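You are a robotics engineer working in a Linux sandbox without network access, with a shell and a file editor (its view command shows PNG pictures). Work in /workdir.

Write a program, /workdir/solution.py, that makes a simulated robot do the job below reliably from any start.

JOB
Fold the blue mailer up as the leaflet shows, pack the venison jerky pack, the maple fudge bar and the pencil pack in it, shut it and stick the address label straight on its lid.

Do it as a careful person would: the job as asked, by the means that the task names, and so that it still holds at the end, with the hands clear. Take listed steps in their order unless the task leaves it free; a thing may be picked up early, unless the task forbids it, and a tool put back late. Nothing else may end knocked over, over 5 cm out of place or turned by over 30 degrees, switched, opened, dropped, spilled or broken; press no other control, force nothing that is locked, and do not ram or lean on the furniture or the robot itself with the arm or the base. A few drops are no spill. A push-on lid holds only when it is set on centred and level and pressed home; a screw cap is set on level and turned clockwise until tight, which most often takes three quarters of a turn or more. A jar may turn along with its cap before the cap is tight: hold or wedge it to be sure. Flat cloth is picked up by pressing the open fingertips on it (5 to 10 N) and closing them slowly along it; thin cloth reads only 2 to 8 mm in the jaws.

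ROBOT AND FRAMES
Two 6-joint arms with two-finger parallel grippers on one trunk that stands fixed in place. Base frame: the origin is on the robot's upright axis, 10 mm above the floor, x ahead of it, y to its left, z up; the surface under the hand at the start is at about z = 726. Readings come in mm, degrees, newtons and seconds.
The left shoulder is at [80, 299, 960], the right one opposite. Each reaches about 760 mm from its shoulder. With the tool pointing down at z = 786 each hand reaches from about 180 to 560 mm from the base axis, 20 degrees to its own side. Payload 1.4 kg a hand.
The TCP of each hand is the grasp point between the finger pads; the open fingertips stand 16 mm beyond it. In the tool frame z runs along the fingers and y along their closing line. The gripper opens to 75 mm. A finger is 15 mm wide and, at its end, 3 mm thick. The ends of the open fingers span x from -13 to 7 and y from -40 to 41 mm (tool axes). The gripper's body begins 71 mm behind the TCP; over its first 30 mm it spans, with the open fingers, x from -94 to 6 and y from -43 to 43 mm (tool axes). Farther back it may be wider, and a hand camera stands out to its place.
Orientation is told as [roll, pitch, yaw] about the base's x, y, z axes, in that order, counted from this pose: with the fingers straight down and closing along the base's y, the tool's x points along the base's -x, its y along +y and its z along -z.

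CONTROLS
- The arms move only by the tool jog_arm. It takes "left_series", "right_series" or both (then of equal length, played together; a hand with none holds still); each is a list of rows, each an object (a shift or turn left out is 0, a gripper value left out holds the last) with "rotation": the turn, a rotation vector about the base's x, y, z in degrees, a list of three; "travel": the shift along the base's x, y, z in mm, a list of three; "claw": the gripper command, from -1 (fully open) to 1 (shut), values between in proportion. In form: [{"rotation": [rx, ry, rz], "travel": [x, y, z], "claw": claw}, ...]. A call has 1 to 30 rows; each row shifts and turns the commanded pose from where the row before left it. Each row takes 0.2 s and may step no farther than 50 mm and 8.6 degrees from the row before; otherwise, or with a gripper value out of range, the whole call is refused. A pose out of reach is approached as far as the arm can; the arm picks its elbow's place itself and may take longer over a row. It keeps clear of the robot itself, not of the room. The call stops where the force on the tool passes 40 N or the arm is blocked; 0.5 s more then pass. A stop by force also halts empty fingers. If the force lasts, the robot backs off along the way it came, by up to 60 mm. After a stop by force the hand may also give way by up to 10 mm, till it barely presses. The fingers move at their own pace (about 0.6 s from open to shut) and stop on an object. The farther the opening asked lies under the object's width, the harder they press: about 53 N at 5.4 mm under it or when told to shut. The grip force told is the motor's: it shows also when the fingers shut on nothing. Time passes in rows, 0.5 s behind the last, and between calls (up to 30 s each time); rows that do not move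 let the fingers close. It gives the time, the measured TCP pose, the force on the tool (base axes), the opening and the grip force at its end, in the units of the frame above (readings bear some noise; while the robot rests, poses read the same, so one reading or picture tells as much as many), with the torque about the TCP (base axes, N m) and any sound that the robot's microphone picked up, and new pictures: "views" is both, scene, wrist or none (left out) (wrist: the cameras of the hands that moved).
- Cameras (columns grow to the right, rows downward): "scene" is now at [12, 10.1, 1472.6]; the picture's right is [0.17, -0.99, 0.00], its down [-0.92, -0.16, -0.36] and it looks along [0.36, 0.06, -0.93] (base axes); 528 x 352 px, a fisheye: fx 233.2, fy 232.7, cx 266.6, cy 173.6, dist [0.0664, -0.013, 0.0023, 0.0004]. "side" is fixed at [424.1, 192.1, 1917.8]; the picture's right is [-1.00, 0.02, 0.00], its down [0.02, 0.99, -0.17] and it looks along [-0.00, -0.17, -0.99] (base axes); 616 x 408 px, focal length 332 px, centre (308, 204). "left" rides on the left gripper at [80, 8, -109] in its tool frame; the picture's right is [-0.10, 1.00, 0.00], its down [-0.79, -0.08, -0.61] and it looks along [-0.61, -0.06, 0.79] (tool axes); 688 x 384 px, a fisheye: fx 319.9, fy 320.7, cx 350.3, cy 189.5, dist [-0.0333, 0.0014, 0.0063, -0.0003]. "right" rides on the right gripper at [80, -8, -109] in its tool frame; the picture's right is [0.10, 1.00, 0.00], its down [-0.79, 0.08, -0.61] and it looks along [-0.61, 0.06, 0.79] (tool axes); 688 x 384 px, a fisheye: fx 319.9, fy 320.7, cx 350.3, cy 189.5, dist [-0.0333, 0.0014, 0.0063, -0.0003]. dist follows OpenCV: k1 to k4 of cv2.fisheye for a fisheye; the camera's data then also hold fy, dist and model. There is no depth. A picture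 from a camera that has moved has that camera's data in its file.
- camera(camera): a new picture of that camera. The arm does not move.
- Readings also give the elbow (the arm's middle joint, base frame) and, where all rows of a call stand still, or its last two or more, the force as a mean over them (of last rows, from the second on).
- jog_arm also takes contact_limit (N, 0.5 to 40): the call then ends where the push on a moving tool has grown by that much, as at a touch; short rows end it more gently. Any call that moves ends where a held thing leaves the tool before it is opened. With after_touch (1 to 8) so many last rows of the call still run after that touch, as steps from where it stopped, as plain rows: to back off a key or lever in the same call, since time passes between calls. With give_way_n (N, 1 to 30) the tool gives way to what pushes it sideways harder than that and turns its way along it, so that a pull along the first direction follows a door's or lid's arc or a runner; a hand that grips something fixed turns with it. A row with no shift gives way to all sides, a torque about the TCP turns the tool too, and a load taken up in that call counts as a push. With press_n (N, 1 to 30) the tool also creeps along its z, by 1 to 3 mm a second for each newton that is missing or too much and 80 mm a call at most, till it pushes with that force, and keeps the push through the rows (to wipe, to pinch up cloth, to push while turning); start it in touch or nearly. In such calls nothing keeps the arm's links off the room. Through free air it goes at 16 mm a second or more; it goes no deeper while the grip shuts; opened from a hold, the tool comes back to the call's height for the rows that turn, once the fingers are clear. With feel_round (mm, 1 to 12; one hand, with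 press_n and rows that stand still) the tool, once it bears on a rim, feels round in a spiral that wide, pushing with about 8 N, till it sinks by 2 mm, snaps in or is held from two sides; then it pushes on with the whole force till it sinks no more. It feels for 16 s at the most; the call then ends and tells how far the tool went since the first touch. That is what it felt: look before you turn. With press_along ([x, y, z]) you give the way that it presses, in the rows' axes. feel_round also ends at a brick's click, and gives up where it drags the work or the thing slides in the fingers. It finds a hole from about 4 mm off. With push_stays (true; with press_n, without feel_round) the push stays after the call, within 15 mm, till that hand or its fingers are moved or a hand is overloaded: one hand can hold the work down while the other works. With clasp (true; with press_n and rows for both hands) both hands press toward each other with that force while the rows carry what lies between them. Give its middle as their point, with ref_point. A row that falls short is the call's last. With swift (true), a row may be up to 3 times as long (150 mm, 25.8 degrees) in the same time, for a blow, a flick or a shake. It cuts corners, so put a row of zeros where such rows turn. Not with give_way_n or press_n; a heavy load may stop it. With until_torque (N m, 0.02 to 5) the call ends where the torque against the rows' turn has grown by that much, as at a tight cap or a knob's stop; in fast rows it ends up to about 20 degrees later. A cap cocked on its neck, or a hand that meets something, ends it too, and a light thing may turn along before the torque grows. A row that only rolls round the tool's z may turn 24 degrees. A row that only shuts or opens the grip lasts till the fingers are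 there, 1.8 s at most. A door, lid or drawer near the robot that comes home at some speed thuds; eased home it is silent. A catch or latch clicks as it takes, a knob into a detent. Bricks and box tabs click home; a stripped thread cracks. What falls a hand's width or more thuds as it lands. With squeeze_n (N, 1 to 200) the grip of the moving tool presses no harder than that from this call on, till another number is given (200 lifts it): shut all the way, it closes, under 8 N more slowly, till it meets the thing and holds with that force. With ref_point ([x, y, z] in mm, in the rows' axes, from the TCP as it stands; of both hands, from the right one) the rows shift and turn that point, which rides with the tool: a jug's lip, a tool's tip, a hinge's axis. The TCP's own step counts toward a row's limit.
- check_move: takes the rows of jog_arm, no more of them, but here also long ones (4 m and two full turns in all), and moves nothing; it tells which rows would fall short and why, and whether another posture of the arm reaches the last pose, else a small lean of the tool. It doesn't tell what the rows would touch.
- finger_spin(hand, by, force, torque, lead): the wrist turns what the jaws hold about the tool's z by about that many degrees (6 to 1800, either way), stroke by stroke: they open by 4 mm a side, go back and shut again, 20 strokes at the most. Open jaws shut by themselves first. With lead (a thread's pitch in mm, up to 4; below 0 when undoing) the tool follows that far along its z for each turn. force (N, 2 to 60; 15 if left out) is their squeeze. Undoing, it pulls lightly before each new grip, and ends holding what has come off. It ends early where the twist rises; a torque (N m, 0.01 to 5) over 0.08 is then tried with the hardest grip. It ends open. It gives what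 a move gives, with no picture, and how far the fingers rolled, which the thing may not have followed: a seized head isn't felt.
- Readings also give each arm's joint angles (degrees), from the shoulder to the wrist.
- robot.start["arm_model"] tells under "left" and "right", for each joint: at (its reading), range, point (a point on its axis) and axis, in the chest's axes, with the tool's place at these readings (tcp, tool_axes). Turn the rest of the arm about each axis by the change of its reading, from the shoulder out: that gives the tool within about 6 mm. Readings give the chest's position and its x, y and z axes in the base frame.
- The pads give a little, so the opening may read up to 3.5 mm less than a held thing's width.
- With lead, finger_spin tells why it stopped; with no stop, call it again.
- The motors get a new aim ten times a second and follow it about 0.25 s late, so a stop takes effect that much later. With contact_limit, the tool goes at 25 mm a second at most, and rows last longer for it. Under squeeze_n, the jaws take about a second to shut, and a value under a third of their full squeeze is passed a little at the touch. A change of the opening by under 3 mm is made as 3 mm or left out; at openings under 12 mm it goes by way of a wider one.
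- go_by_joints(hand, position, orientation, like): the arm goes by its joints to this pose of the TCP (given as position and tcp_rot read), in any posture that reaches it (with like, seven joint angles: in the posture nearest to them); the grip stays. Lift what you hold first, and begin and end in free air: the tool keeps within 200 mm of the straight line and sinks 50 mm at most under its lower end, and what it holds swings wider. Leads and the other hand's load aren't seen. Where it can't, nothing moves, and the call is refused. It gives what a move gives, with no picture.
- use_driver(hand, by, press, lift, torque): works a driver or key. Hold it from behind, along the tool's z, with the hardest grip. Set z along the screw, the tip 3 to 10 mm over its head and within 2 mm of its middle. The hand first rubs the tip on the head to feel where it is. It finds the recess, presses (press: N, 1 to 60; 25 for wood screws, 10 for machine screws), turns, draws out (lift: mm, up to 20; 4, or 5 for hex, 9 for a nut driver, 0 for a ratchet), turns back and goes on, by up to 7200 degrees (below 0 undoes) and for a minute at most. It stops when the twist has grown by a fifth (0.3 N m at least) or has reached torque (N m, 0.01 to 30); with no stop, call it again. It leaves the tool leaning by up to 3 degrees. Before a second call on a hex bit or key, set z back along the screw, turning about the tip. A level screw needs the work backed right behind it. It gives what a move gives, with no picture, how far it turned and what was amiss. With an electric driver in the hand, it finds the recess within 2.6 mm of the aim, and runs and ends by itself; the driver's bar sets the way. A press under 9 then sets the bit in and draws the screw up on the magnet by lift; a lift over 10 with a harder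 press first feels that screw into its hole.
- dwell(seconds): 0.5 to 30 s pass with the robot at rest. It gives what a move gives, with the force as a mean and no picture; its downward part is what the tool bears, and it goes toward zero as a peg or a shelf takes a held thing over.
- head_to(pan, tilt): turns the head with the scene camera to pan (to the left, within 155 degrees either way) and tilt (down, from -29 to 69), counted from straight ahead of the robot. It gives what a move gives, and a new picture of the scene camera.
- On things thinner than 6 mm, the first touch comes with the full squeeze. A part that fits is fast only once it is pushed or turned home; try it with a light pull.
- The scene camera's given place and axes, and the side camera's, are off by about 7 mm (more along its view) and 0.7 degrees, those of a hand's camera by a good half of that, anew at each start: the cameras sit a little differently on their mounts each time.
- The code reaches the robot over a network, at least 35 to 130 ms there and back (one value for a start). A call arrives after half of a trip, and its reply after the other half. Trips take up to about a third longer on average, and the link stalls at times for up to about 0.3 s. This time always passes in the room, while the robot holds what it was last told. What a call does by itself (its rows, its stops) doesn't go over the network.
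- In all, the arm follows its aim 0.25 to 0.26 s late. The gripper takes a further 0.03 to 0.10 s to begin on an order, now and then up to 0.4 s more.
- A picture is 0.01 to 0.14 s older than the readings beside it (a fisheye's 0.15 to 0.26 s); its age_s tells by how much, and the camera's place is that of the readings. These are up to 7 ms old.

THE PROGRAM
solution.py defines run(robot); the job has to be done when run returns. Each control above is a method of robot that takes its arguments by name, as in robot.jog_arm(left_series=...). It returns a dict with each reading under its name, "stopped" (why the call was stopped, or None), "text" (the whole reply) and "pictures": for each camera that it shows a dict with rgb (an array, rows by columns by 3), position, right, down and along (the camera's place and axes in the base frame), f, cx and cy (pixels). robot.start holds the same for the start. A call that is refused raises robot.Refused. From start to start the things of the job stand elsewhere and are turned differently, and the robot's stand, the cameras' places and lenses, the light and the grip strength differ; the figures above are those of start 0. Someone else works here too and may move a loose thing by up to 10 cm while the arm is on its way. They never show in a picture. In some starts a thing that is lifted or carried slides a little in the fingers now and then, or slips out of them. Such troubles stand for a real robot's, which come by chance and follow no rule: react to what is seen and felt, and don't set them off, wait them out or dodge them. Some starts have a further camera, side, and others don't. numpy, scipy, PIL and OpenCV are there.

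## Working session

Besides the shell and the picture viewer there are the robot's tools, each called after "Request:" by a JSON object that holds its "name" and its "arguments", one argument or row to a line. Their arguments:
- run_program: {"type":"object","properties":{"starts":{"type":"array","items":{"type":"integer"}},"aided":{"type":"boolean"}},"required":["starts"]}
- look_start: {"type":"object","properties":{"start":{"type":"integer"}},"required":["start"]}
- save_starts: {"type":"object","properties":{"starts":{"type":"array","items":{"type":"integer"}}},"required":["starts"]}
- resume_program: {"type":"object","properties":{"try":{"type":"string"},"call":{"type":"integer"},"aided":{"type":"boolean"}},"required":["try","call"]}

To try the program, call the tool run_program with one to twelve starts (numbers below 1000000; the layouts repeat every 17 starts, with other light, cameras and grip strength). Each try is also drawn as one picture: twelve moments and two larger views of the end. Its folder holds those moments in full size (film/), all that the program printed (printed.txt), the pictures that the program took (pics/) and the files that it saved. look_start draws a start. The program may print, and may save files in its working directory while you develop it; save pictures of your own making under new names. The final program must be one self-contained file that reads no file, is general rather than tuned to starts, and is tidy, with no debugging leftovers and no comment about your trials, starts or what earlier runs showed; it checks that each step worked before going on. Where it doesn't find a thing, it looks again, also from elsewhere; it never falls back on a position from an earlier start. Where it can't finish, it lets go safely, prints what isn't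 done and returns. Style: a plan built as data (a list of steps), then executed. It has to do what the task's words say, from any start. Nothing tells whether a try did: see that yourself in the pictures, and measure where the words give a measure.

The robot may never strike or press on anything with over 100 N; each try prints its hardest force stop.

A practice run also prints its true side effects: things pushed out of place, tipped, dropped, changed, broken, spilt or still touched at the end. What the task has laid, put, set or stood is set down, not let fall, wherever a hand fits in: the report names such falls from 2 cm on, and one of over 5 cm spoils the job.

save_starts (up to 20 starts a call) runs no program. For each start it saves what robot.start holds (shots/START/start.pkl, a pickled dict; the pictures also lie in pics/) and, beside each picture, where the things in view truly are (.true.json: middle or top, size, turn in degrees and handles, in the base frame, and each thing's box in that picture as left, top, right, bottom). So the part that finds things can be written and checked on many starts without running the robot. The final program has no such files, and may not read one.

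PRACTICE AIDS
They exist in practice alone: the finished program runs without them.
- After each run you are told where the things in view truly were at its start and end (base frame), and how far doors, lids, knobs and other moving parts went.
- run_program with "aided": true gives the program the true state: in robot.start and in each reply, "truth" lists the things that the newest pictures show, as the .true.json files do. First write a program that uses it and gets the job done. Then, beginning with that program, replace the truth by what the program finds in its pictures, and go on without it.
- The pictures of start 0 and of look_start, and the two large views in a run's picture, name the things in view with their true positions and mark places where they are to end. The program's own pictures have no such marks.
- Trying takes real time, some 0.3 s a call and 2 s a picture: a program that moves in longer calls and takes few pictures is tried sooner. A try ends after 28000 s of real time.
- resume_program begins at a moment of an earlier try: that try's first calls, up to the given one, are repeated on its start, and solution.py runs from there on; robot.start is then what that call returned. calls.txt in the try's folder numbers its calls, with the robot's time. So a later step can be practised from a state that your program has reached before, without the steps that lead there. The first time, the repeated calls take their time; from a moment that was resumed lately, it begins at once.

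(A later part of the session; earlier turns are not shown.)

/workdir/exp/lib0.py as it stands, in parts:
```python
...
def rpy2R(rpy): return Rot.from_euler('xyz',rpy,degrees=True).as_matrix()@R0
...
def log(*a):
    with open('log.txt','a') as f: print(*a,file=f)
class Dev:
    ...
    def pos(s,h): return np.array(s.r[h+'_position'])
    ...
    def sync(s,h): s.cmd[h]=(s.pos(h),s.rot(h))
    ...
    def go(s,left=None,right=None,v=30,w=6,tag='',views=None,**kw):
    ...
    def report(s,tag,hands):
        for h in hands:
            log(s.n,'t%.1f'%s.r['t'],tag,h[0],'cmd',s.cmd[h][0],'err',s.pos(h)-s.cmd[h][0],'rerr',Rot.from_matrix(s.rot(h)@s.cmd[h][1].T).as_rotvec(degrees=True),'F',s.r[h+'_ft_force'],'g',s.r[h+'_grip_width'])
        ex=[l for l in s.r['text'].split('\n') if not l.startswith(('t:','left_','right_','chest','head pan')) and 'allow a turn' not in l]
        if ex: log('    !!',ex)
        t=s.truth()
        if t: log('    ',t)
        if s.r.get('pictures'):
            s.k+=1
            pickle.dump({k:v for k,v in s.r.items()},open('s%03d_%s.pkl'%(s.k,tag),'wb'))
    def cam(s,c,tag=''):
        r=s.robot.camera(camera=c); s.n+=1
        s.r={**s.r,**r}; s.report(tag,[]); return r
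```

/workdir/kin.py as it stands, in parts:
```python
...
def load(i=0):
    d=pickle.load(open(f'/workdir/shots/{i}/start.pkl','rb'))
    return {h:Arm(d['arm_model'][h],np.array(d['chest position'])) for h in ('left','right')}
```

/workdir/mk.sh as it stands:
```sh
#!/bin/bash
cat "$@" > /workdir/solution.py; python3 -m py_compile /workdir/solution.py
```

```bash
cd /workdir; ls runs/004*; cat runs/004*/log.txt
```

```text
calls.txt
film
film.png
log.txt
pics
printed.txt
s001_g1.pkl
s002_g2.pkl
s003_g3.pkl
s004_g4.pkl
s005_g5.pkl
s006_c.pkl
s007_press.pkl
s008_pre.pkl
s009_touch.pkl
s010_dy8.pkl
s011_dy14.pkl
s012_dy18.pkl
s013_dy22.pkl
s014_dy26.pkl
s015_l.pkl
s016_up5.pkl
s017_up10.pkl
s018_up20.pkl
s019_in.pkl
s020_in.pkl
s021_in.pkl
s022_out.pkl
solution.py
1 t3.2 a l cmd [350. 230. 950.] err [1.1 1.1 1.1] rerr [-0.2 -0.3 -0. ] F [-3.5, 2.1, -1.1] g 75.0
1 t3.2 a r cmd [ 350. -200.  950.] err [-0.7 -1.   0.3] rerr [ 0.   0.  -0.3] F [-2.6, -0.7, -1.0] g 75.0
     M[352.0, -4.0, 727.0] y-89.0 t0
2 t6.7 g1 l cmd [350. 120. 900.] err [0.1 0.5 1.7] rerr [-0.1 -0.   0.4] F [2.6, -1.9, 0.6] g 75.0
2 t6.7 g1 r cmd [350. -60. 880.] err [-1.8 -0.8  1.5] rerr [0.1 0.2 0.4] F [-2.9, -2.9, 0.3] g 75.0
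     M[352.0, -4.0, 727.0] y-89.0 t0
3 t9.3 g2 l cmd [380. 120. 900.] err [0.2 1.1 0.9] rerr [0.4 0.2 0.4] F [0.7, -0.1, 1.5] g 75.0
3 t9.3 g2 r cmd [350. -60. 800.] err [ 0.5  1.1 -0.1] rerr [0.2 0.  0.3] F [-0.3, 0.3, 1.1] g 75.0
     M[352.0, -4.0, 727.0] y-89.0 t0
4 t12.9 g3 l cmd [380. 120. 980.] err [0.7 1.1 0.7] rerr [0.4 0.1 0.2] F [0.2, 0.0, -1.0] g 75.0
4 t12.9 g3 r cmd [350. -30. 780.] err [-0.3 -0.8  0.1] rerr [-0.1  0.1 -0.3] F [-1.0, -1.8, 0.3] g 75.0
     M[352.0, -4.0, 727.0] y-89.0 t0
5 t14.7 g4 l cmd [380. 120. 980.] err [0.7 1.1 0.7] rerr [0.4 0.1 0.2] F [0.7, -0.5, -2.3] g 75.0
5 t14.7 g4 r cmd [350. -30. 780.] err [0.6 0.4 0.7] rerr [ 0.1 -0.1 -0.2] F [-0.3, 0.1, 1.2] g 0.0
     M[352.0, -4.0, 727.0] y-89.0 t0
6 t18.3 g5 l cmd [380. 120. 980.] err [0.7 1.1 0.8] rerr [0.4 0.1 0.2] F [0.1, -0.6, -2.1] g 75.0
6 t18.3 g5 r cmd [350.   0. 780.] err [-0.6 -0.3 -0.6] rerr [-0.1  0.2  0.5] F [3.2, 3.8, -0.8] g 0.0
     M[352.0, -4.0, 727.0] y-89.0 t0
7 t22.5 b l cmd [350. 150. 900.] err [-0.1  2.4  1.7] rerr [-0.4 -0.3 -0.3] F [-5.2, 2.4, -1.3] g 0.0
7 t22.5 b r cmd [ 355. -272.  790.] err [-1.4 -1.   0.6] rerr [-0.2  0.3 -0.1] F [3.4, -0.4, -1.0] g 0.0
     M[352.0, -4.0, 727.0] y-89.0 t0
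8 t24.2 c l cmd [352.  40. 770.] err [-1.5  2.9  4.3] rerr [-0.3  0.2 -0.1] F [-4.3, 3.2, 1.2] g 0.0
     M[352.0, -4.0, 727.0] y-89.0 t0
9 t26.6 touch l cmd [352.  40. 730.] err [-1.1  0.9 16.1] rerr [-0.3  0.2 -0.1] F [2.8, -1.0, 2.6] g 0.0
    !! ["stopped in row 9 (left hand): the force on the tool changed by as much as was asked; the commanded pose now lies on the row's line, as far along as the tool got"]
     M[352.0, -4.0, 727.0] y-89.0 t0
10 t27.8 still l cmd [352.  40. 730.] err [-0.6  1.3 16.2] rerr [-0.3  0.2  0. ] F [-0.3, 0.7, 0.8] g 0.0
     M[352.0, -4.0, 727.0] y-89.0 t0
11 t29.1 dz-3 l cmd [351.4  41.3 743.2] err [-0.2  0.1  2.4] rerr [0. 0. 0.] F [2.7, -1.7, 5.6] g 0.0
     M[352.0, -4.0, 727.0] y-89.0 t0
12 t30.5 dz-6 l cmd [351.4  41.3 740.2] err [0.  0.6 4.7] rerr [ 0.1 -0.  -0. ] F [-0.8, 2.0, 8.2] g 0.0
     M[352.0, -4.0, 727.0] y-89.0 t0
13 t31.9 dz-10 l cmd [351.4  41.3 736.2] err [-0.7  0.3  7.9] rerr [ 0.1  0.2 -0. ] F [-0.6, 1.9, 15.6] g 0.0
     M[352.0, -4.0, 727.0] y-89.0 t0
14 t33.2 dz-10 l cmd [351.4  41.3 736.2] err [-0.7  0.2  7.9] rerr [ 0.1  0.2 -0. ] F [-0.5, 2.0, 15.3] g 0.0
     M[352.0, -4.0, 727.0] y-89.0 t0
15 t34.6 dz-6 l cmd [351.4  41.3 740.2] err [-0.6 -0.3  4.6] rerr [ 0.1  0.1 -0.1] F [1.3, 0.1, 8.8] g 0.0
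     M[352.0, -4.0, 727.0] y-89.0 t0
16 t36.0 dz-3 l cmd [351.4  41.3 743.2] err [-0.2 -0.2  2.1] rerr [ 0.   0.1 -0.1] F [-0.5, 0.8, 3.2] g 0.0
     M[352.0, -4.0, 727.0] y-89.0 t0
17 t37.3 dz0 l cmd [351.4  41.3 746.2] err [ 0.1 -0.4 -0.1] rerr [ 0.   0.1 -0. ] F [-0.7, 0.9, -1.1] g 0.0
     M[352.0, -4.0, 727.0] y-89.0 t0
18 t38.7 dz3 l cmd [351.4  41.3 749.2] err [-0.6 -0.1 -1.5] rerr [ 0.   0.1 -0.1] F [0.2, 0.6, -1.5] g 0.0
     M[352.0, -4.0, 727.0] y-89.0 t0
19 t40.1 dz6 l cmd [351.4  41.3 752.2] err [-0.6 -0.5 -1. ] rerr [-0.  -0.  -0.1] F [1.8, -1.2, -1.7] g 0.0
     M[352.0, -4.0, 727.0] y-89.0 t0
20 t41.5 dz10 l cmd [351.4  41.3 756.2] err [-0.4  0.4 -1.6] rerr [0. 0. 0.] F [-0.5, -0.1, -2.6] g 0.0
     M[352.0, -4.0, 727.0] y-89.0 t0
21 t42.8 dz0 l cmd [351.4  41.3 746.2] err [ 0.1 -0.3  1.6] rerr [-0.1  0.   0. ] F [0.7, -0.4, 1.5] g 0.0
     M[352.0, -4.0, 727.0] y-89.0 t0
22 t44.4 press l cmd [351.4  41.3 746.2] err [-0.9  0.3 -1.9] rerr [ 0.1  0.2 -0. ] F [-0.7, 1.6, 10.7] g 0.0
     M[352.0, -4.0, 727.0] y-89.0 t0
23 t45.8 pre r cmd [ 355. -272.  760.] err [-1.7 -1.4  0.7] rerr [-0.5  0.3 -0.4] F [-0.8, 0.6, 0.9] g 0.0
     M[352.0, -4.0, 727.0] y-89.0 t0
24 t47.3 touch r cmd [ 355. -272.  725.] err [-0.9 -1.4 27.1] rerr [-0.6  0.3 -0.4] F [0.2, 0.4, 2.2] g 0.0
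    !! ["stopped in row 5 (right hand): the force on the tool changed by as much as was asked; the commanded pose now lies on the row's line, as far along as the tool got"]
     M[352.0, -4.0, 727.0] y-89.0 t0
25 t48.9 dy8 r cmd [ 354.1 -265.4  751.1] err [ 0.4 -6.1 -0.8] rerr [-1.5  0.2 -0.4] F [-3.8, -4.2, 7.5] g 0.0
     M[352.0, -4.0, 727.0] y-89.0 t0
26 t50.3 dy14 r cmd [ 354.1 -259.4  751.1] err [ 1.9 -8.4 -1.9] rerr [-2.3  0.2 -1.1] F [-0.2, -7.1, 7.3] g 0.0
     M[352.0, -4.0, 727.0] y-89.0 t0
27 t51.6 dy18 r cmd [ 354.1 -255.4  751.1] err [ 2.4 -6.9 -1.6] rerr [-1.9 -0.1 -0.9] F [-1.1, -6.7, 5.7] g 0.0
     M[352.0, -4.0, 727.0] y-89.0 t0
28 t53.0 dy22 r cmd [ 354.1 -251.4  751.1] err [ 0.4 -0.5 -0.9] rerr [-0.1  0.1 -0.2] F [-1.5, -0.3, 1.1] g 0.0
     M[352.0, -4.0, 727.0] y-89.0 t0
29 t54.4 dy26 r cmd [ 354.1 -247.4  751.1] err [-0.2 -1.  -1. ] rerr [0.  0.1 0.4] F [0.4, -0.8, 1.5] g 0.0
     M[352.0, -4.0, 727.0] y-89.0 t0
29 t54.4 l l cmd [351.4  41.3 746.2] err [-1.   0.1 -1.9] rerr [ 0.1  0.2 -0. ] F [-0.9, 0.8, 10.5] g 0.0
     M[352.0, -4.0, 727.0] y-89.0 t0
30 t56.0 up5 r cmd [ 354.1 -246.1  757.1] err [-0.8 -1.  -2.9] rerr [-0.  -0.   0.6] F [1.5, -0.2, -1.4] g 0.0
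     M[352.0, -4.0, 727.0] y-89.0 t0
31 t57.4 up10 r cmd [ 354.1 -244.9  762.1] err [-0.1 -1.  -2.9] rerr [0.  0.  0.7] F [0.3, -0.9, -2.6] g 0.0
     M[352.0, -4.0, 727.0] y-89.0 t0
32 t59.1 up20 r cmd [ 354.1 -242.4  772.1] err [-1.2 -1.4 -2.9] rerr [0.  0.1 0.7] F [0.7, -1.5, -1.7] g 0.0
     M[352.0, -4.0, 727.0] y-89.0 t0
33 t61.7 in r cmd [ 354.1 -223.4  782.1] err [-1.1 -1.2 -3.6] rerr [-0.  -0.   0.6] F [0.4, -0.7, -1.7] g 0.0
     M[352.0, -4.0, 727.0] y-89.0 t0
34 t64.5 in r cmd [ 354.1 -183.4  792.1] err [-0.6 -0.4 -2.5] rerr [0.3 0.1 0.6] F [2.0, -0.4, -1.5] g 0.0
     M[352.0, -4.0, 727.0] y-89.0 t0
35 t67.9 in r cmd [ 354.1 -123.4  792.1] err [-1.4  0.5 -1.3] rerr [0.6 0.2 0.7] F [-2.9, -0.1, 1.4] g 0.0
     M[352.0, -4.0, 727.0] y-89.0 t0
36 t71.9 out r cmd [ 354.1 -273.4  792.1] err [-0.9  0.2 -2. ] rerr [0. 0. 0.] F [-1.9, 0.0, -0.2] g 0.0
     M[352.0, -4.0, 727.0] y-89.0 t0
```

```bash
cd /workdir; cat > show.py <<'E'
import sys,cv2,numpy as np,glob,os,pickle
# show.py run cols scale spec...   spec = index:cam[,cam]  (cam l r s d)
run=sorted(glob.glob(f'/workdir/runs/{sys.argv[1]}*'))[-1]; cols=int(sys.argv[2]); sc=float(sys.argv[3])
N={'l':'left','r':'right','s':'scene','d':'side'}
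ims=[]
for sp in sys.argv[4:]:
    k,cs=sp.split(':')
    fs=sorted(glob.glob(f'{run}/s{int(k):03d}_*.pkl')) if k.isdigit() else sorted(glob.glob(f'{run}/s???_{k}.pkl'))
    for f in fs:
      d=pickle.load(open(f,'rb'))
      for c in cs:
        p=d['pictures'].get(N[c.lower()])
        if p is None: continue
        im=np.ascontiguousarray(p['rgb'][:,:,::-1])
        if c in 'lr': im=cv2.rotate(im,1)
        if c=='s': im=cv2.resize(im[90:282,92:436],(688,384),interpolation=cv2.INTER_CUBIC)
        if c=='d': im=cv2.resize(im[108:300,136:480],(688,384),interpolation=cv2.INTER_CUBIC)
        im=cv2.resize(im,None,fx=sc,fy=sc,interpolation=cv2.INTER_CUBIC if sc>1 else cv2.INTER_AREA)
        b=os.path.basename(f)[1:-4]+' '+c
        cv2.putText(im,b,(4,14),0,0.5,(0,0,0),3);cv2.putText(im,b,(4,14),0,0.5,(0,255,255),1)
        ims.append(im)
H=max(i.shape[0] for i in ims);W=max(i.shape[1] for i in ims)
rows=(len(ims)+cols-1)//cols
M=np.zeros((rows*H,cols*W,3),np.uint8)
for k,im in enumerate(ims):
    M[k//cols*H:k//cols*H+im.shape[0],k%cols*W:k%cols*W+im.shape[1]]=im
cv2.imwrite('/workdir/v/a.png',M)
E
python3 show.py 004 2 1 2:l 3:l 4:l 5:l 6:l 7:s
```

```text
(no output)
```

View /workdir/v/a.png

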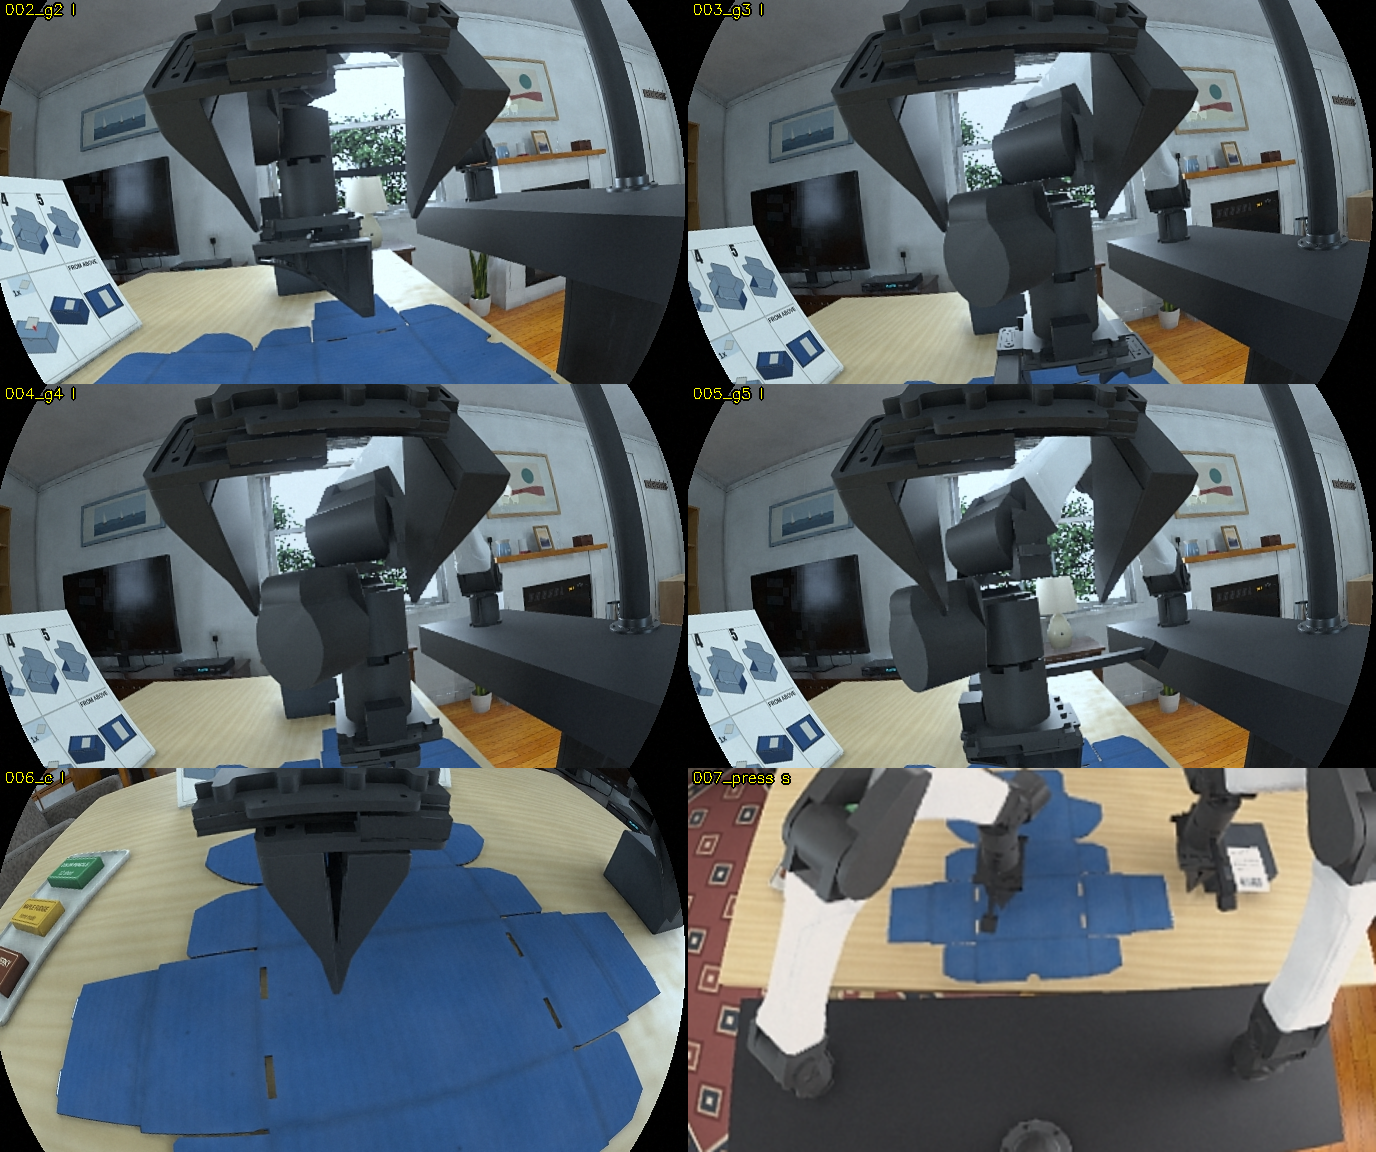

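```bash
cd /workdir; cat > exp/e1.py <<'E'
def RX(a): return Rot.from_euler('x',a,degrees=True).as_matrix()
def RY(a): return Rot.from_euler('y',a,degrees=True).as_matrix()
def RZ(a): return Rot.from_euler('z',a,degrees=True).as_matrix()
def run(robot):
    d=Dev(robot)
    d.go(left=[([350,300,950],[0,0,0])],right=[([350,-50,900],[0,0,0],1),([350,-50,760],)],tag='a')
    d.go(right=[(None,)]*10,press_n=15,push_stays=True,tag='press')
    Rr=RX(-25)@rpy2R([0,0,0])
    tip=Rr@np.array([0,39,16])
    d.go(left=[([348,265,745]-tip,Rr)],tag='pre',views='wrist')
    d.go(left=[([348,265,715]-tip,)],v=4,contact_limit=4,tag='touch',views='wrist')
    d.sync('left'); p=d.pos('left'); log('tip',p+tip)
    for dy in (10,16,20,24,28):
        d.go(left=[(p+[0,-dy,-1],),(None,),(None,)],v=3,tag='dy%d'%dy,views='wrist')
    for dz in (5,10,20):
        d.go(left=[(p+[0,-28-dz/4,dz],),(None,),(None,)],v=3,tag='up%d'%dz,views='wrist')
    d.go(left=[(p+[0,-50,30],),(None,),(None,)],v=3,tag='in',views='both')
    d.go(left=[(p+[0,-70,80],),(None,),(None,)],v=5,tag='in',views='both')
    d.go(left=[(p+[0,-130,130],),(None,),(None,)],v=5,tag='in',views='both')
    d.go(left=[(p+[0,-170,130],),(None,),(None,)],v=5,tag='in',views='both')
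    d.go(left=[(p+[0,-100,130],),(p+[0,-50,200],),(None,),(None,)],v=10,tag='out',views='both')
    d.go(left=[(None,)]*25,v=10,tag='out',views='both')
E
./mk.sh exp/lib0.py exp/e1.py
```

```text
(no output)
```

Request:
{"name": "run_program", "arguments": {
  "starts": [11],
  "aided": true
}}

```text
start 11: the program ran to its end; ended at 43 s after 18 calls; force stops 0; side effects: camp box is still touched; picture: runs/005_start11/film.png
truly, at the start (base frame, mm): blue mailer middle [352.0, -4.0, 727.0], turned -89.0 degrees; venison jerky pack middle [437.0, 415.0, 738.0], turned -109.0 degrees; blue mailer inside top [356.0, -4.0, 729.0], turned -89.0 degrees; maple fudge bar middle [512.0, 386.0, 738.0], turned -111.0 degrees; pencil pack middle [586.0, 357.0, 738.0], turned -113.0 degrees; address label middle [381.0, -385.0, 801.0], turned -88.0 degrees; blue mailer front wall middle [256.0, -6.0, 727.0], turned to 0.0 degrees (shut 90.0, open 0.0); blue mailer right front ear middle [260.0, -127.0, 727.0], turned to -0.0 degrees (shut 90.0, open 0.0); blue mailer left front ear middle [255.0, 116.0, 727.0], turned to -0.0 degrees (shut 90.0, open 0.0); blue mailer right outer wall middle [354.0, -139.0, 727.0], turned to -0.0 degrees (shut 90.0, open 0.0); blue mailer left outer wall middle [349.0, 131.0, 727.0], turned to -0.0 degrees (shut 90.0, open 0.0); blue mailer right wall top middle [355.0, -179.0, 727.0], turned to 0.0 degrees (shut 90.0, open 0.0); blue mailer back wall middle [447.0, -2.0, 727.0], turned to -0.0 degrees (shut 90.0, open 0.0); blue mailer right back ear middle [448.0, -123.0, 727.0], turned to 0.0 degrees (shut 90.0, open 0.0); blue mailer left wall top middle [348.0, 171.0, 727.0], turned to 0.0 degrees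 (shut 90.0, open 0.0); blue mailer right inner wall middle [356.0, -218.0, 727.0], turned to 0.0 degrees (shut 90.0, open 0.0)
truly, at the end (base frame, mm): blue mailer middle [352.0, -4.0, 727.0], turned -89.0 degrees; venison jerky pack middle [437.0, 415.0, 738.0], turned -109.0 degrees; blue mailer inside top [356.0, -4.0, 729.0], turned -89.0 degrees; maple fudge bar middle [512.0, 386.0, 738.0], turned -111.0 degrees; pencil pack middle [586.0, 357.0, 738.0], turned -113.0 degrees; address label middle [381.0, -385.0, 801.0], turned -88.0 degrees; blue mailer right outer wall middle [354.0, -139.0, 727.0], turned to 0.0 degrees (shut 90.0, open 0.0); blue mailer front wall middle [256.0, -6.0, 727.0], turned to 0.0 degrees (shut 90.0, open 0.0); blue mailer back wall middle [447.0, -2.0, 727.0], turned to 0.0 degrees (shut 90.0, open 0.0); blue mailer right front ear middle [260.0, -127.0, 727.0], turned to 0.0 degrees (shut 90.0, open 0.0); blue mailer right back ear middle [448.0, -123.0, 727.0], turned to 0.0 degrees (shut 90.0, open 0.0); blue mailer right wall top middle [355.0, -179.0, 727.0], turned to -0.0 degrees (shut 90.0, open 0.0); blue mailer right inner wall middle [356.0, -218.0, 727.0], turned to -0.0 degrees (shut 90.0, open 0.0); blue mailer left outer wall middle [349.0, 131.0, 727.0], turned to 0.0 degrees (shut 90.0, open 0.0); blue mailer left front ear middle [255.0, 116.0, 727.0], turned to -0.0 degrees (shut 90.0, open 0.0); blue mailer left back ear middle [443.0, 119.0, 727.0], turned to -0.0 degrees (shut 90.0, open 0.0)
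truly, parts that move: blue mailer front wall turns from 90 (shut) to 0 (open) degrees: 0 at the start, 0 to 0 on the way, 0 at the end; blue mailer right front ear turns from 90 (shut) to 0 (open) degrees: -0 at the start, -0 to -0 on the way, 0 at the end; blue mailer left front ear turns from 90 (shut) to 0 (open) degrees: -0 at the start, -0 to -0 on the way, -0 at the end; blue mailer right outer wall turns from 90 (shut) to 0 (open) degrees: -0 at the start, -0 to -0 on the way, 0 at the end; blue mailer left outer wall turns from 90 (shut) to 0 (open) degrees: -0 at the start, -0 to -0 on the way, 0 at the end; blue mailer right wall top turns from 90 (shut) to 0 (open) degrees: 0 at the start, 0 to 0 on the way, -0 at the end; blue mailer back wall turns from 90 (shut) to 0 (open) degrees: -0 at the start, -0 to -0 on the way, 0 at the end; blue mailer right back ear turns from 90 (shut) to 0 (open) degrees: 0 at the start, 0 to 0 on the way, 0 at the end
```

```bash
cd /workdir; cat runs/005*/log.txt; python3 show.py 005 3 0.75 2:l 5:l 7:l 9:l 11:l 13:l 14:s 15:s 16:l
```

```text
1 t2.6 a l cmd [350. 300. 950.] err [ 0.2 -0.1 -0.5] rerr [-0.  -0.2 -0.2] F [0.1, 1.0, 0.1] g 75.0
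1 t2.6 a r cmd [350. -50. 760.] err [ 0.5 -0.5  2.7] rerr [ 0.3 -0.  -0.2] F [-0.2, 0.5, 1.7] g 0.0
     M[352.0, -4.0, 727.0] y-89.0 t0
2 t5.2 press r cmd [350. -50. 760.] err [ -1.    0.4 -16.5] rerr [0.5 0.6 0.1] F [0.1, -1.7, 16.0] g 0.0
     M[352.0, -4.0, 727.0] y-89.0 t0
3 t7.1 pre l cmd [348.  236.4 776. ] err [ 1.7 -0.9 -0.5] rerr [ 0.4 -0.3  0.2] F [0.0, 1.4, 1.8] g 75.0
     M[352.0, -4.0, 727.0] y-89.0 t0
4 t9.1 touch l cmd [348.  236.4 746. ] err [-0.1  0.1 11.6] rerr [ 0.3 -0.1  0.4] F [1.7, -0.1, 2.6] g 75.0
    !! ["stopped in row 7 (left hand): the force on the tool changed by as much as was asked; the commanded pose now lies on the row's line, as far along as the tool got"]
     M[352.0, -4.0, 727.0] y-89.0 t0
tip [347.9 265.1 726.6]
5 t10.9 dy10 l cmd [347.9 226.5 756.6] err [-0.1  6.8 -0.5] rerr [ 1.7  0.3 -0.7] F [3.9, 6.0, 9.8] g 75.0
     M[352.0, -4.0, 727.0] y-89.0 t0
6 t12.2 dy16 l cmd [347.9 220.5 756.6] err [-0.5 11.7 -1.6] rerr [ 3.   0.3 -0.8] F [2.6, 8.1, 11.9] g 75.0
     M[352.0, -4.0, 727.0] y-89.0 t0
7 t13.6 dy20 l cmd [347.9 216.5 756.6] err [-0.8 14.6 -1.9] rerr [ 4.1  0.3 -1.1] F [2.5, 8.1, 12.1] g 75.0
     M[352.0, -4.0, 727.0] y-89.0 t0
8 t15.0 dy24 l cmd [347.9 212.5 756.6] err [-1.2 17.7 -2.6] rerr [ 5.1  0.1 -1.4] F [2.9, 9.0, 12.1] g 75.0
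     M[352.0, -4.0, 727.0] y-89.0 t0
9 t16.4 dy28 l cmd [347.9 208.5 756.6] err [-1.6 21.  -3.4] rerr [ 6.   0.1 -1.5] F [3.6, 11.4, 14.2] g 75.0
     M[352.0, -4.0, 727.0] y-89.0 t0
10 t18.0 up5 l cmd [347.9 207.2 762.6] err [-1.3  4.8 -2.5] rerr [ 1.2  0.3 -0.7] F [1.8, 2.0, -0.6] g 75.0
     M[352.0, -4.0, 727.0] y-89.0 t0
11 t19.3 up10 l cmd [347.9 206.  767.6] err [ 0.2  1.9 -1.9] rerr [ 0.3 -0.1 -0.6] F [1.7, 0.2, -1.2] g 75.0
     M[352.0, -4.0, 727.0] y-89.0 t0
12 t21.1 up20 l cmd [347.9 203.5 777.6] err [ 0.8  2.5 -2.7] rerr [ 0.2 -0.1 -0.5] F [1.1, 1.2, -1.3] g 75.0
     M[352.0, -4.0, 727.0] y-89.0 t0
13 t23.5 in l cmd [347.9 186.5 787.6] err [ 1.2  1.9 -2.4] rerr [ 0.  -0.1 -0.6] F [0.7, 0.6, -1.3] g 75.0
     M[352.0, -4.0, 727.0] y-89.0 t0
14 t26.7 in l cmd [347.9 166.5 837.6] err [ 0.3  0.8 -2.1] rerr [-0.2 -0.1 -0.6] F [0.7, 0.7, -0.6] g 75.0
     M[352.0, -4.0, 727.0] y-89.0 t0
15 t30.9 in l cmd [347.9 106.5 887.6] err [-0.1 -0.4 -2.6] rerr [-0.6  0.1 -0.6] F [1.3, 0.1, -2.9] g 75.0
     M[352.0, -4.0, 727.0] y-89.0 t0
16 t33.5 in l cmd [347.9  66.5 887.6] err [-0.9  0.2 -1.5] rerr [-0.4  0.3 -0.6] F [-1.8, 1.4, 0.4] g 75.0
     M[352.0, -4.0, 727.0] y-89.0 t0
17 t37.6 out l cmd [347.9 186.5 957.6] err [ 0.4  0.3 -3.2] rerr [ 0.1  0.2 -0.1] F [0.6, -0.4, -1.8] g 75.0
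     M[352.0, -4.0, 727.0] y-89.0 t0
18 t43.2 out l cmd [347.9 186.5 957.6] err [ 0.4  0.3 -3.2] rerr [ 0.1  0.2 -0.1] F [0.4, -0.5, -1.8] g 75.0
     M[352.0, -4.0, 727.0] y-89.0 t0
```

View /workdir/v/a.png

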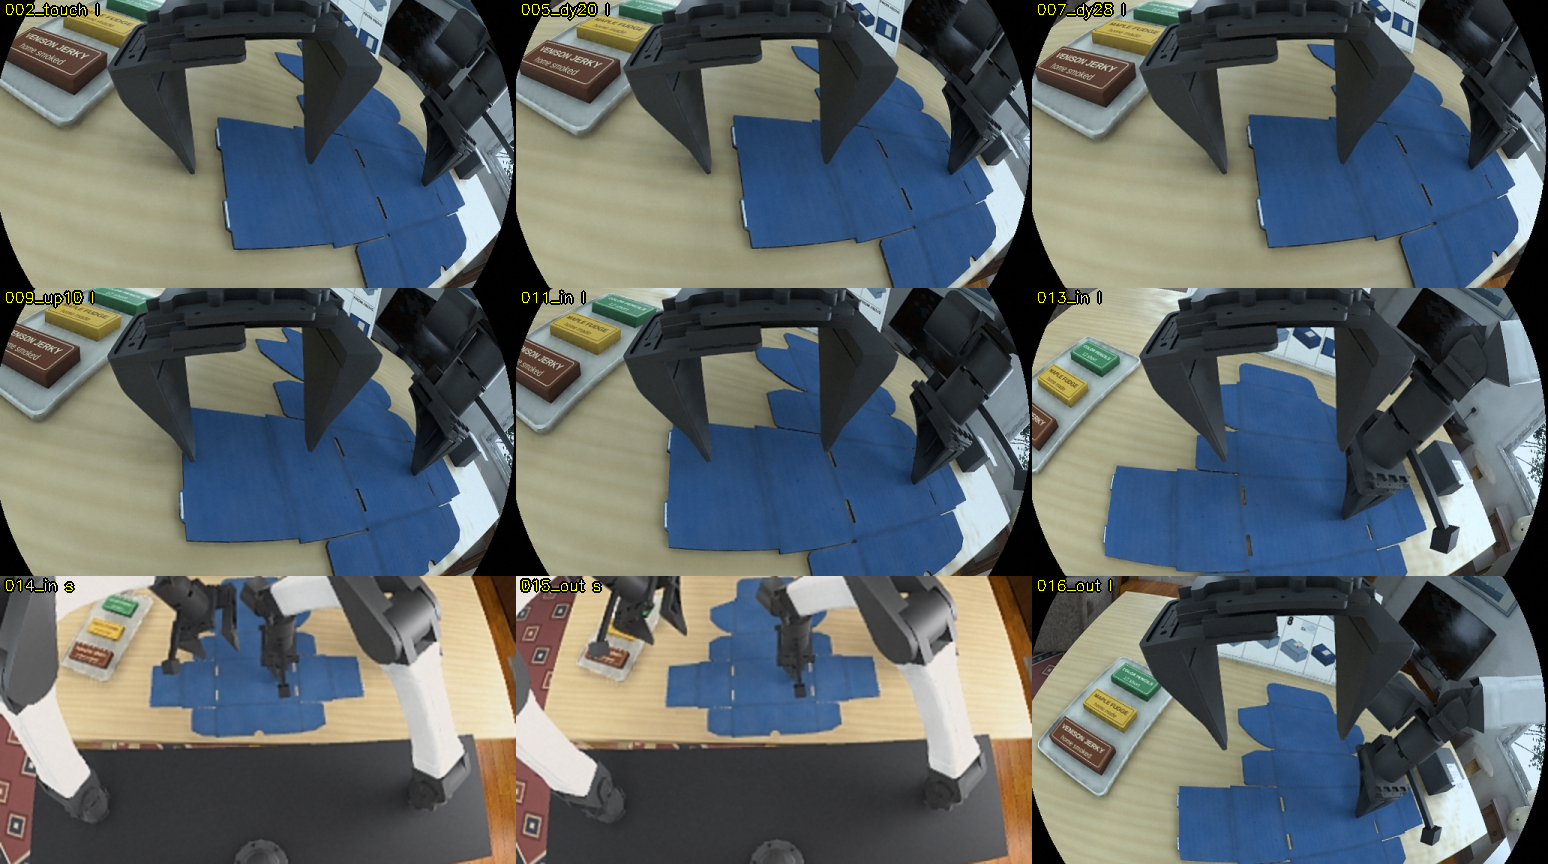

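```bash
cd /workdir; cat > vis0.py <<'E'
import numpy as np, cv2, json, pickle, glob
from scipy.spatial.transform import Rotation as Rot
def loadpic(f):
    p=json.load(open(f[:-4]+'.json')); p['rgb']=cv2.imread(f)[:,:,::-1].copy(); return p
def camR(p): return np.array([p['right'],p['down'],p['along']],float).T
def projc(p,X):
    r=np.hypot(X[...,0],X[...,1])+1e-9
    if p.get('model')=='fisheye':
        t=np.arctan2(r,X[...,2]); k=p['dist']; t2=t*t
        s=t*(1+t2*(k[0]+t2*(k[1]+t2*(k[2]+t2*k[3]))))/r
    else: s=1/X[...,2]
    return np.stack([p['cx']+p['f']*s*X[...,0],p['cy']+p.get('fy',p['f'])*s*X[...,1]],-1)
def proj(p,P): return projc(p,(P-np.array(p['position']))@camR(p))
def rect(p,c,yaw,ur,vr,z,s=2):
    u,v=np.meshgrid(np.arange(ur[0],ur[1],1/s),np.arange(vr[1],vr[0],-1/s))
    a=np.radians(yaw)
    P=np.stack([c[0]+u*np.cos(a)-v*np.sin(a),c[1]+u*np.sin(a)+v*np.cos(a),u*0+z],-1)
    q=proj(p,P).astype(np.float32)
    return cv2.remap(p['rgb'],q[...,0],q[...,1],cv2.INTER_CUBIC)
E
cat > exp/e1.py <<'E'
def RX(a): return Rot.from_euler('x',a,degrees=True).as_matrix()
def RY(a): return Rot.from_euler('y',a,degrees=True).as_matrix()
def RZ(a): return Rot.from_euler('z',a,degrees=True).as_matrix()
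def run(robot):
    d=Dev(robot)
    c=np.array(d.T['blue mailer']['centre'])
    d.go(left=[([300,400,950],[0,0,0],1)],right=[([300,-400,950],[0,0,0],1)],tag='a')
    for h,s in (('right',-1),('left',1)):
        for p,r in [([0,0,200],[0,30,0]),([100,0,150],[0,20,0]),([150,0,70],[0,15,0]),([200,s*60,60],[0,0,0]),([60,s*100,70],[0,30,0]),([0,s*170,70],[0,30,0]),([-70,s*70,70],[0,25,0]),
                    ([0,s*60,120],[0,20,-s*80]),([0,s*170,50],[0,0,-s*80]),([80,0,100],[0,-10,-s*60]),([0,s*100,60],[-s*30,0,0]),([0,-s*60,80],[0,10,s*30]),([-60,0,100],[0,-20,0])]:
            d.go(**{h:[(c+p,r),(None,),(None,)]},tag='cal',views='wrist')
        d.go(**{h:[([300,s*400,950],[0,0,0])]})
E
./mk.sh exp/lib0.py exp/e1.py
```

```text
(no output)
```

Request:
{"name": "run_program", "arguments": {
  "starts": [11,16,3],
  "aided": true
}}

```text
start 11: the program ran to its end; ended at 70 s after 29 calls; force stops 0; side effects: none; picture: runs/006_start11/film.png
truly, at the start (base frame, mm): blue mailer middle [352.0, -4.0, 727.0], turned -89.0 degrees; venison jerky pack middle [437.0, 415.0, 738.0], turned -109.0 degrees; blue mailer inside top [356.0, -4.0, 729.0], turned -89.0 degrees; maple fudge bar middle [512.0, 386.0, 738.0], turned -111.0 degrees; pencil pack middle [586.0, 357.0, 738.0], turned -113.0 degrees; address label middle [381.0, -385.0, 801.0], turned -88.0 degrees; blue mailer front wall middle [256.0, -6.0, 727.0], turned to 0.0 degrees (shut 90.0, open 0.0); blue mailer right front ear middle [260.0, -127.0, 727.0], turned to -0.0 degrees (shut 90.0, open 0.0); blue mailer left front ear middle [255.0, 116.0, 727.0], turned to -0.0 degrees (shut 90.0, open 0.0); blue mailer right outer wall middle [354.0, -139.0, 727.0], turned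 to -0.0 degrees (shut 90.0, open 0.0); blue mailer left outer wall middle [349.0, 131.0, 727.0], turned to -0.0 degrees (shut 90.0, open 0.0); blue mailer right wall top middle [355.0, -179.0, 727.0], turned to 0.0 degrees (shut 90.0, open 0.0); blue mailer back wall middle [447.0, -2.0, 727.0], turned to -0.0 degrees (shut 90.0, open 0.0); blue mailer right back ear middle [448.0, -123.0, 727.0], turned to 0.0 degrees (shut 90.0, open 0.0); blue mailer left wall top middle [348.0, 171.0, 727.0], turned to 0.0 degrees (shut 90.0, open 0.0); blue mailer right inner wall middle [356.0, -218.0, 727.0], turned to 0.0 degrees (shut 90.0, open 0.0)
truly, at the end (base frame, mm): blue mailer middle [352.0, -4.0, 727.0], turned -89.0 degrees; venison jerky pack middle [437.0, 415.0, 738.0], turned -109.0 degrees; blue mailer inside top [356.0, -4.0, 729.0], turned -89.0 degrees; maple fudge bar middle [512.0, 386.0, 738.0], turned -111.0 degrees; pencil pack middle [586.0, 357.0, 738.0], turned -113.0 degrees; address label middle [381.0, -385.0, 801.0], turned -88.0 degrees; label feeder middle [422.0, -384.0, 763.0], turned -88.0 degrees; treat tray middle [512.0, 386.0, 730.0], turned -111.0 degrees; blue mailer right inner wall middle [356.0, -218.0, 727.0], turned to 0.0 degrees (shut 90.0, open 0.0); blue mailer left inner wall middle [348.0, 210.0, 727.0], turned to 0.0 degrees (shut 90.0, open 0.0); blue mailer right wall top middle [355.0, -179.0, 727.0], turned to 0.0 degrees (shut 90.0, open 0.0); blue mailer left wall top middle [348.0, 171.0, 727.0], turned to 0.0 degrees (shut 90.0, open 0.0)
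truly, parts that move: blue mailer front wall turns from 90 (shut) to 0 (open) degrees: 0 at the start, 0 to 0 on the way, 0 at the end; blue mailer right front ear turns from 90 (shut) to 0 (open) degrees: -0 at the start, -0 to -0 on the way, -0 at the end; blue mailer left front ear turns from 90 (shut) to 0 (open) degrees: -0 at the start, -0 to -0 on the way, -0 at the end; blue mailer right outer wall turns from 90 (shut) to 0 (open) degrees: -0 at the start, -0 to -0 on the way, -0 at the end; blue mailer left outer wall turns from 90 (shut) to 0 (open) degrees: -0 at the start, -0 to -0 on the way, -0 at the end; blue mailer right wall top turns from 90 (shut) to 0 (open) degrees: 0 at the start, 0 to 0 on the way, 0 at the end; blue mailer back wall turns from 90 (shut) to 0 (open) degrees: -0 at the start, -0 to -0 on the way, -0 at the end; blue mailer right back ear turns from 90 (shut) to 0 (open) degrees: 0 at the start, 0 to 0 on the way, 0 at the end

start 16: the program ran to its end; ended at 67 s after 29 calls; force stops 0; side effects: none; picture: runs/006_start16/film.png
truly, at the start (base frame, mm): blue mailer middle [315.0, -69.0, 738.0], turned -73.0 degrees; venison jerky pack middle [536.0, 314.0, 749.0], turned 75.0 degrees; blue mailer inside top [319.0, -68.0, 740.0], turned -73.0 degrees; maple fudge bar middle [460.0, 337.0, 749.0], turned 73.0 degrees; pencil pack middle [383.0, 360.0, 749.0], turned 71.0 degrees; address label middle [352.0, -402.0, 812.0], turned -104.0 degrees; blue mailer front wall middle [224.0, -98.0, 738.0], turned to 0.0 degrees (shut 90.0, open 0.0); blue mailer left front ear middle [189.0, 19.0, 738.0], turned to -0.0 degrees (shut 90.0, open 0.0); blue mailer left outer wall middle [275.0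, 60.0, 738.0], turned to -0.0 degrees (shut 90.0, open 0.0); blue mailer back wall middle [406.0, -41.0, 738.0], turned to -0.0 degrees (shut 90.0, open 0.0); blue mailer left wall top middle [263.0, 98.0, 738.0], turned to 0.0 degrees (shut 90.0, open 0.0); blue mailer right front ear middle [261.0, -213.0, 738.0], turned to -0.0 degrees (shut 90.0, open 0.0); blue mailer left back ear middle [369.0, 75.0, 738.0], turned to 0.0 degrees (shut 90.0, open 0.0); blue mailer right outer wall middle [355.0, -198.0, 738.0], turned to -0.0 degrees (shut 90.0, open 0.0); blue mailer left inner wall middle [251.0, 135.0, 738.0], turned to 0.0 degrees (shut 90.0, open 0.0); blue mailer right back ear middle [441.0, -157.0, 738.0], turned to 0.0 degrees (shut 90.0, open 0.0)
truly, at the end (base frame, mm): blue mailer middle [315.0, -69.0, 738.0], turned -73.0 degrees; venison jerky pack middle [536.0, 314.0, 749.0], turned 75.0 degrees; blue mailer inside top [319.0, -68.0, 740.0], turned -73.0 degrees; maple fudge bar middle [460.0, 337.0, 749.0], turned 73.0 degrees; pencil pack middle [383.0, 360.0, 749.0], turned 71.0 degrees; address label middle [352.0, -402.0, 812.0], turned -104.0 degrees; blue mailer right front ear middle [261.0, -213.0, 738.0], turned to -0.0 degrees (shut 90.0, open 0.0); blue mailer right wall top middle [367.0, -236.0, 738.0], turned to 0.0 degrees (shut 90.0, open 0.0); blue mailer right outer wall middle [355.0, -198.0, 738.0], turned to -0.0 degrees (shut 90.0, open 0.0); blue mailer right inner wall middle [379.0, -274.0, 738.0], turned to 0.0 degrees (shut 90.0, open 0.0); blue mailer left inner wall middle [251.0, 135.0, 738.0], turned to 0.0 degrees (shut 90.0, open 0.0); blue mailer left wall top middle [263.0, 98.0, 738.0], turned to 0.0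 degrees (shut 90.0, open 0.0); blue mailer front wall middle [224.0, -98.0, 738.0], turned to 0.0 degrees (shut 90.0, open 0.0); label feeder middle [391.0, -412.0, 774.0], turned -104.0 degrees; blue mailer left outer wall middle [275.0, 60.0, 738.0], turned to -0.0 degrees (shut 90.0, open 0.0); blue mailer right back ear middle [441.0, -157.0, 738.0], turned to 0.0 degrees (shut 90.0, open 0.0)
truly, parts that move: blue mailer front wall turns from 90 (shut) to 0 (open) degrees: 0 at the start, 0 to 0 on the way, 0 at the end; blue mailer left front ear turns from 90 (shut) to 0 (open) degrees: -0 at the start, -0 to -0 on the way, -0 at the end; blue mailer left outer wall turns from 90 (shut) to 0 (open) degrees: -0 at the start, -0 to -0 on the way, -0 at the end; blue mailer back wall turns from 90 (shut) to 0 (open) degrees: -0 at the start, -0 to -0 on the way, -0 at the end; blue mailer left wall top turns from 90 (shut) to 0 (open) degrees: 0 at the start, 0 to 0 on the way, 0 at the end; blue mailer right front ear turns from 90 (shut) to 0 (open) degrees: -0 at the start, -0 to -0 on the way, -0 at the end; blue mailer left back ear turns from 90 (shut) to 0 (open) degrees: 0 at the start, 0 to 0 on the way, 0 at the end; blue mailer right outer wall turns from 90 (shut) to 0 (open) degrees: -0 at the start, -0 to -0 on the way, -0 at the end

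start 3: the program ran to its end; ended at 70 s after 29 calls; force stops 0; side effects: none; picture: runs/006_start3/film.png
truly, at the start (base frame, mm): blue mailer middle [375.0, 26.0, 737.0], turned -102.0 degrees; venison jerky pack middle [339.0, 407.0, 747.0], turned -55.0 degrees; blue mailer inside top [379.0, 25.0, 738.0], turned -102.0 degrees; maple fudge bar middle [406.0, 450.0, 747.0], turned -57.0 degrees; pencil pack middle [473.0, 494.0, 747.0], turned -59.0 degrees; address label middle [373.0, -387.0, 810.0], turned -59.0 degrees; blue mailer front wall middle [282.0, 47.0, 737.0], turned to 0.0 degrees (shut 90.0, open 0.0); blue mailer right front ear middle [257.0, -72.0, 737.0], turned to -0.0 degrees (shut 90.0, open 0.0); blue mailer right outer wall middle [346.0, -106.0, 737.0], turned to -0.0 degrees (shut 90.0, open 0.0); blue mailer left front ear middle [309.0, 165.0, 737.0], turned to -0.0 degrees (shut 90.0, open 0.0); blue mailer right wall top middle [337.0, -144.0, 737.0], turned to 0.0 degrees (shut 90.0, open 0.0); blue mailer left outer wall middle [404.0, 158.0, 737.0], turned to -0.0 degrees (shut 90.0, open 0.0); blue mailer back wall middle [468.0, 6.0, 737.0], turned to -0.0 degrees (shut 90.0, open 0.0); blue mailer right inner wall middle [329.0, -183.0, 737.0], turned to 0.0 degrees (shut 90.0, open 0.0); blue mailer right back ear middle [441.0, -113.0, 737.0], turned to 0.0 degrees (shut 90.0, open 0.0); blue mailer left inner wall middle [421.0, 235.0, 737.0], turned to 0.0 degrees (shut 90.0, open 0.0)
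truly, at the end (base frame, mm): blue mailer middle [375.0, 26.0, 737.0], turned -102.0 degrees; venison jerky pack middle [339.0, 407.0, 747.0], turned -55.0 degrees; blue mailer inside top [379.0, 25.0, 738.0], turned -102.0 degrees; maple fudge bar middle [406.0, 450.0, 747.0], turned -57.0 degrees; pencil pack middle [473.0, 494.0, 747.0], turned -59.0 degrees; address label middle [373.0, -387.0, 810.0], turned -59.0 degrees; treat tray middle [406.0, 450.0, 740.0], turned -57.0 degrees; label feeder middle [407.0, -365.0, 773.0], turned -59.0 degrees; blue mailer left inner wall middle [421.0, 235.0, 737.0], turned to 0.0 degrees (shut 90.0, open 0.0); blue mailer left wall top middle [413.0, 197.0, 737.0], turned to 0.0 degrees (shut 90.0, open 0.0); blue mailer left front ear middle [309.0, 165.0, 737.0], turned to -0.0 degrees (shut 90.0, open 0.0); blue mailer left outer wall middle [404.0, 158.0, 737.0], turned to -0.0 degrees (shut 90.0, open 0.0)
truly, parts that move: blue mailer front wall turns from 90 (shut) to 0 (open) degrees: 0 at the start, 0 to 0 on the way, 0 at the end; blue mailer right front ear turns from 90 (shut) to 0 (open) degrees: -0 at the start, -0 to -0 on the way, -0 at the end; blue mailer right outer wall turns from 90 (shut) to 0 (open) degrees: -0 at the start, -0 to -0 on the way, -0 at the end; blue mailer left front ear turns from 90 (shut) to 0 (open) degrees: -0 at the start, -0 to -0 on the way, -0 at the end; blue mailer right wall top turns from 90 (shut) to 0 (open) degrees: 0 at the start, 0 to 0 on the way, 0 at the end; blue mailer left outer wall turns from 90 (shut) to 0 (open) degrees: -0 at the start, -0 to -0 on the way, -0 at the end; blue mailer back wall turns from 90 (shut) to 0 (open) degrees: -0 at the start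, -0 to -0 on the way, -0 at the end; blue mailer right inner wall turns from 90 (shut) to 0 (open) degrees: 0 at the start, 0 to 0 on the way, 0 at the end
```

```bash
cd /workdir; grep -h '!!' runs/006*/log.txt | cut -c1-200; python3 - <<'E'
from vis0 import *
out=[]
for k in (1,8):
    d=pickle.load(open(f'runs/006_start11/s{k:03d}_cal.pkl','rb')); p=d['pictures']['right']
    im=np.ascontiguousarray(rect(p,[352,-4],-88.7,(-270,270),(-150,330),728.5,1.5)[:,:,::-1])
    for u in (-178,-171.3,-98.3,98.3,171.3,178): cv2.line(im,(int((u+270)*1.5),int((330-59)*1.5)),(int((u+270)*1.5),int((330+59)*1.5)),(0,0,255),1)
    for v in (-59,59,132,246.5): cv2.line(im,(int((-90+270)*1.5),int((330-v)*1.5)),(int((90+270)*1.5),int((330-v)*1.5)),(0,0,255),1)
    out.append(im)
cv2.imwrite('v/a.png',np.hstack(out))
E
```

```text
    !! ['right hand out of reach, approached as far as the arm can: row 10 (row 10: joint 4 at its end (1 is at the shoulder); short by 27.0 mm and 2.0 degrees)']
    !! ['left hand out of reach, approached as far as the arm can: row 10 (row 10: joint 4 at its end (1 is at the shoulder); short by 26.0 mm and 2.0 degrees)']
    !! ['right hand out of reach, approached as far as the arm can: row 9 (row 9: joint 4 at its end (1 is at the shoulder); short by 7.0 mm and 1.0 degrees)']
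    !! ["right hand out of reach, approached as far as the arm can: row 4 (row 4: the arm would meet the robot's body; short by 19.0 mm and 1.0 degrees)"]
    !! ['left hand out of reach, approached as far as the arm can: row 11 (row 11: joint 4 at its end (1 is at the shoulder); short by 19.0 mm and 1.0 degrees)']
    !! ["left hand out of reach, approached as far as the arm can: row 6 (row 6: the arm would meet the robot's body; short by 12.0 mm and 1.0 degrees)"]
    !! ['right hand out of reach, approached as far as the arm can: row 9 (row 9: joint 4 at its end (1 is at the shoulder); short by 11.0 mm and 1.0 degrees)']
    !! ['left hand out of reach, approached as far as the arm can: row 8 (row 8: joint 4 at its end (1 is at the shoulder); short by 11.0 mm and 1.0 degrees)']
```

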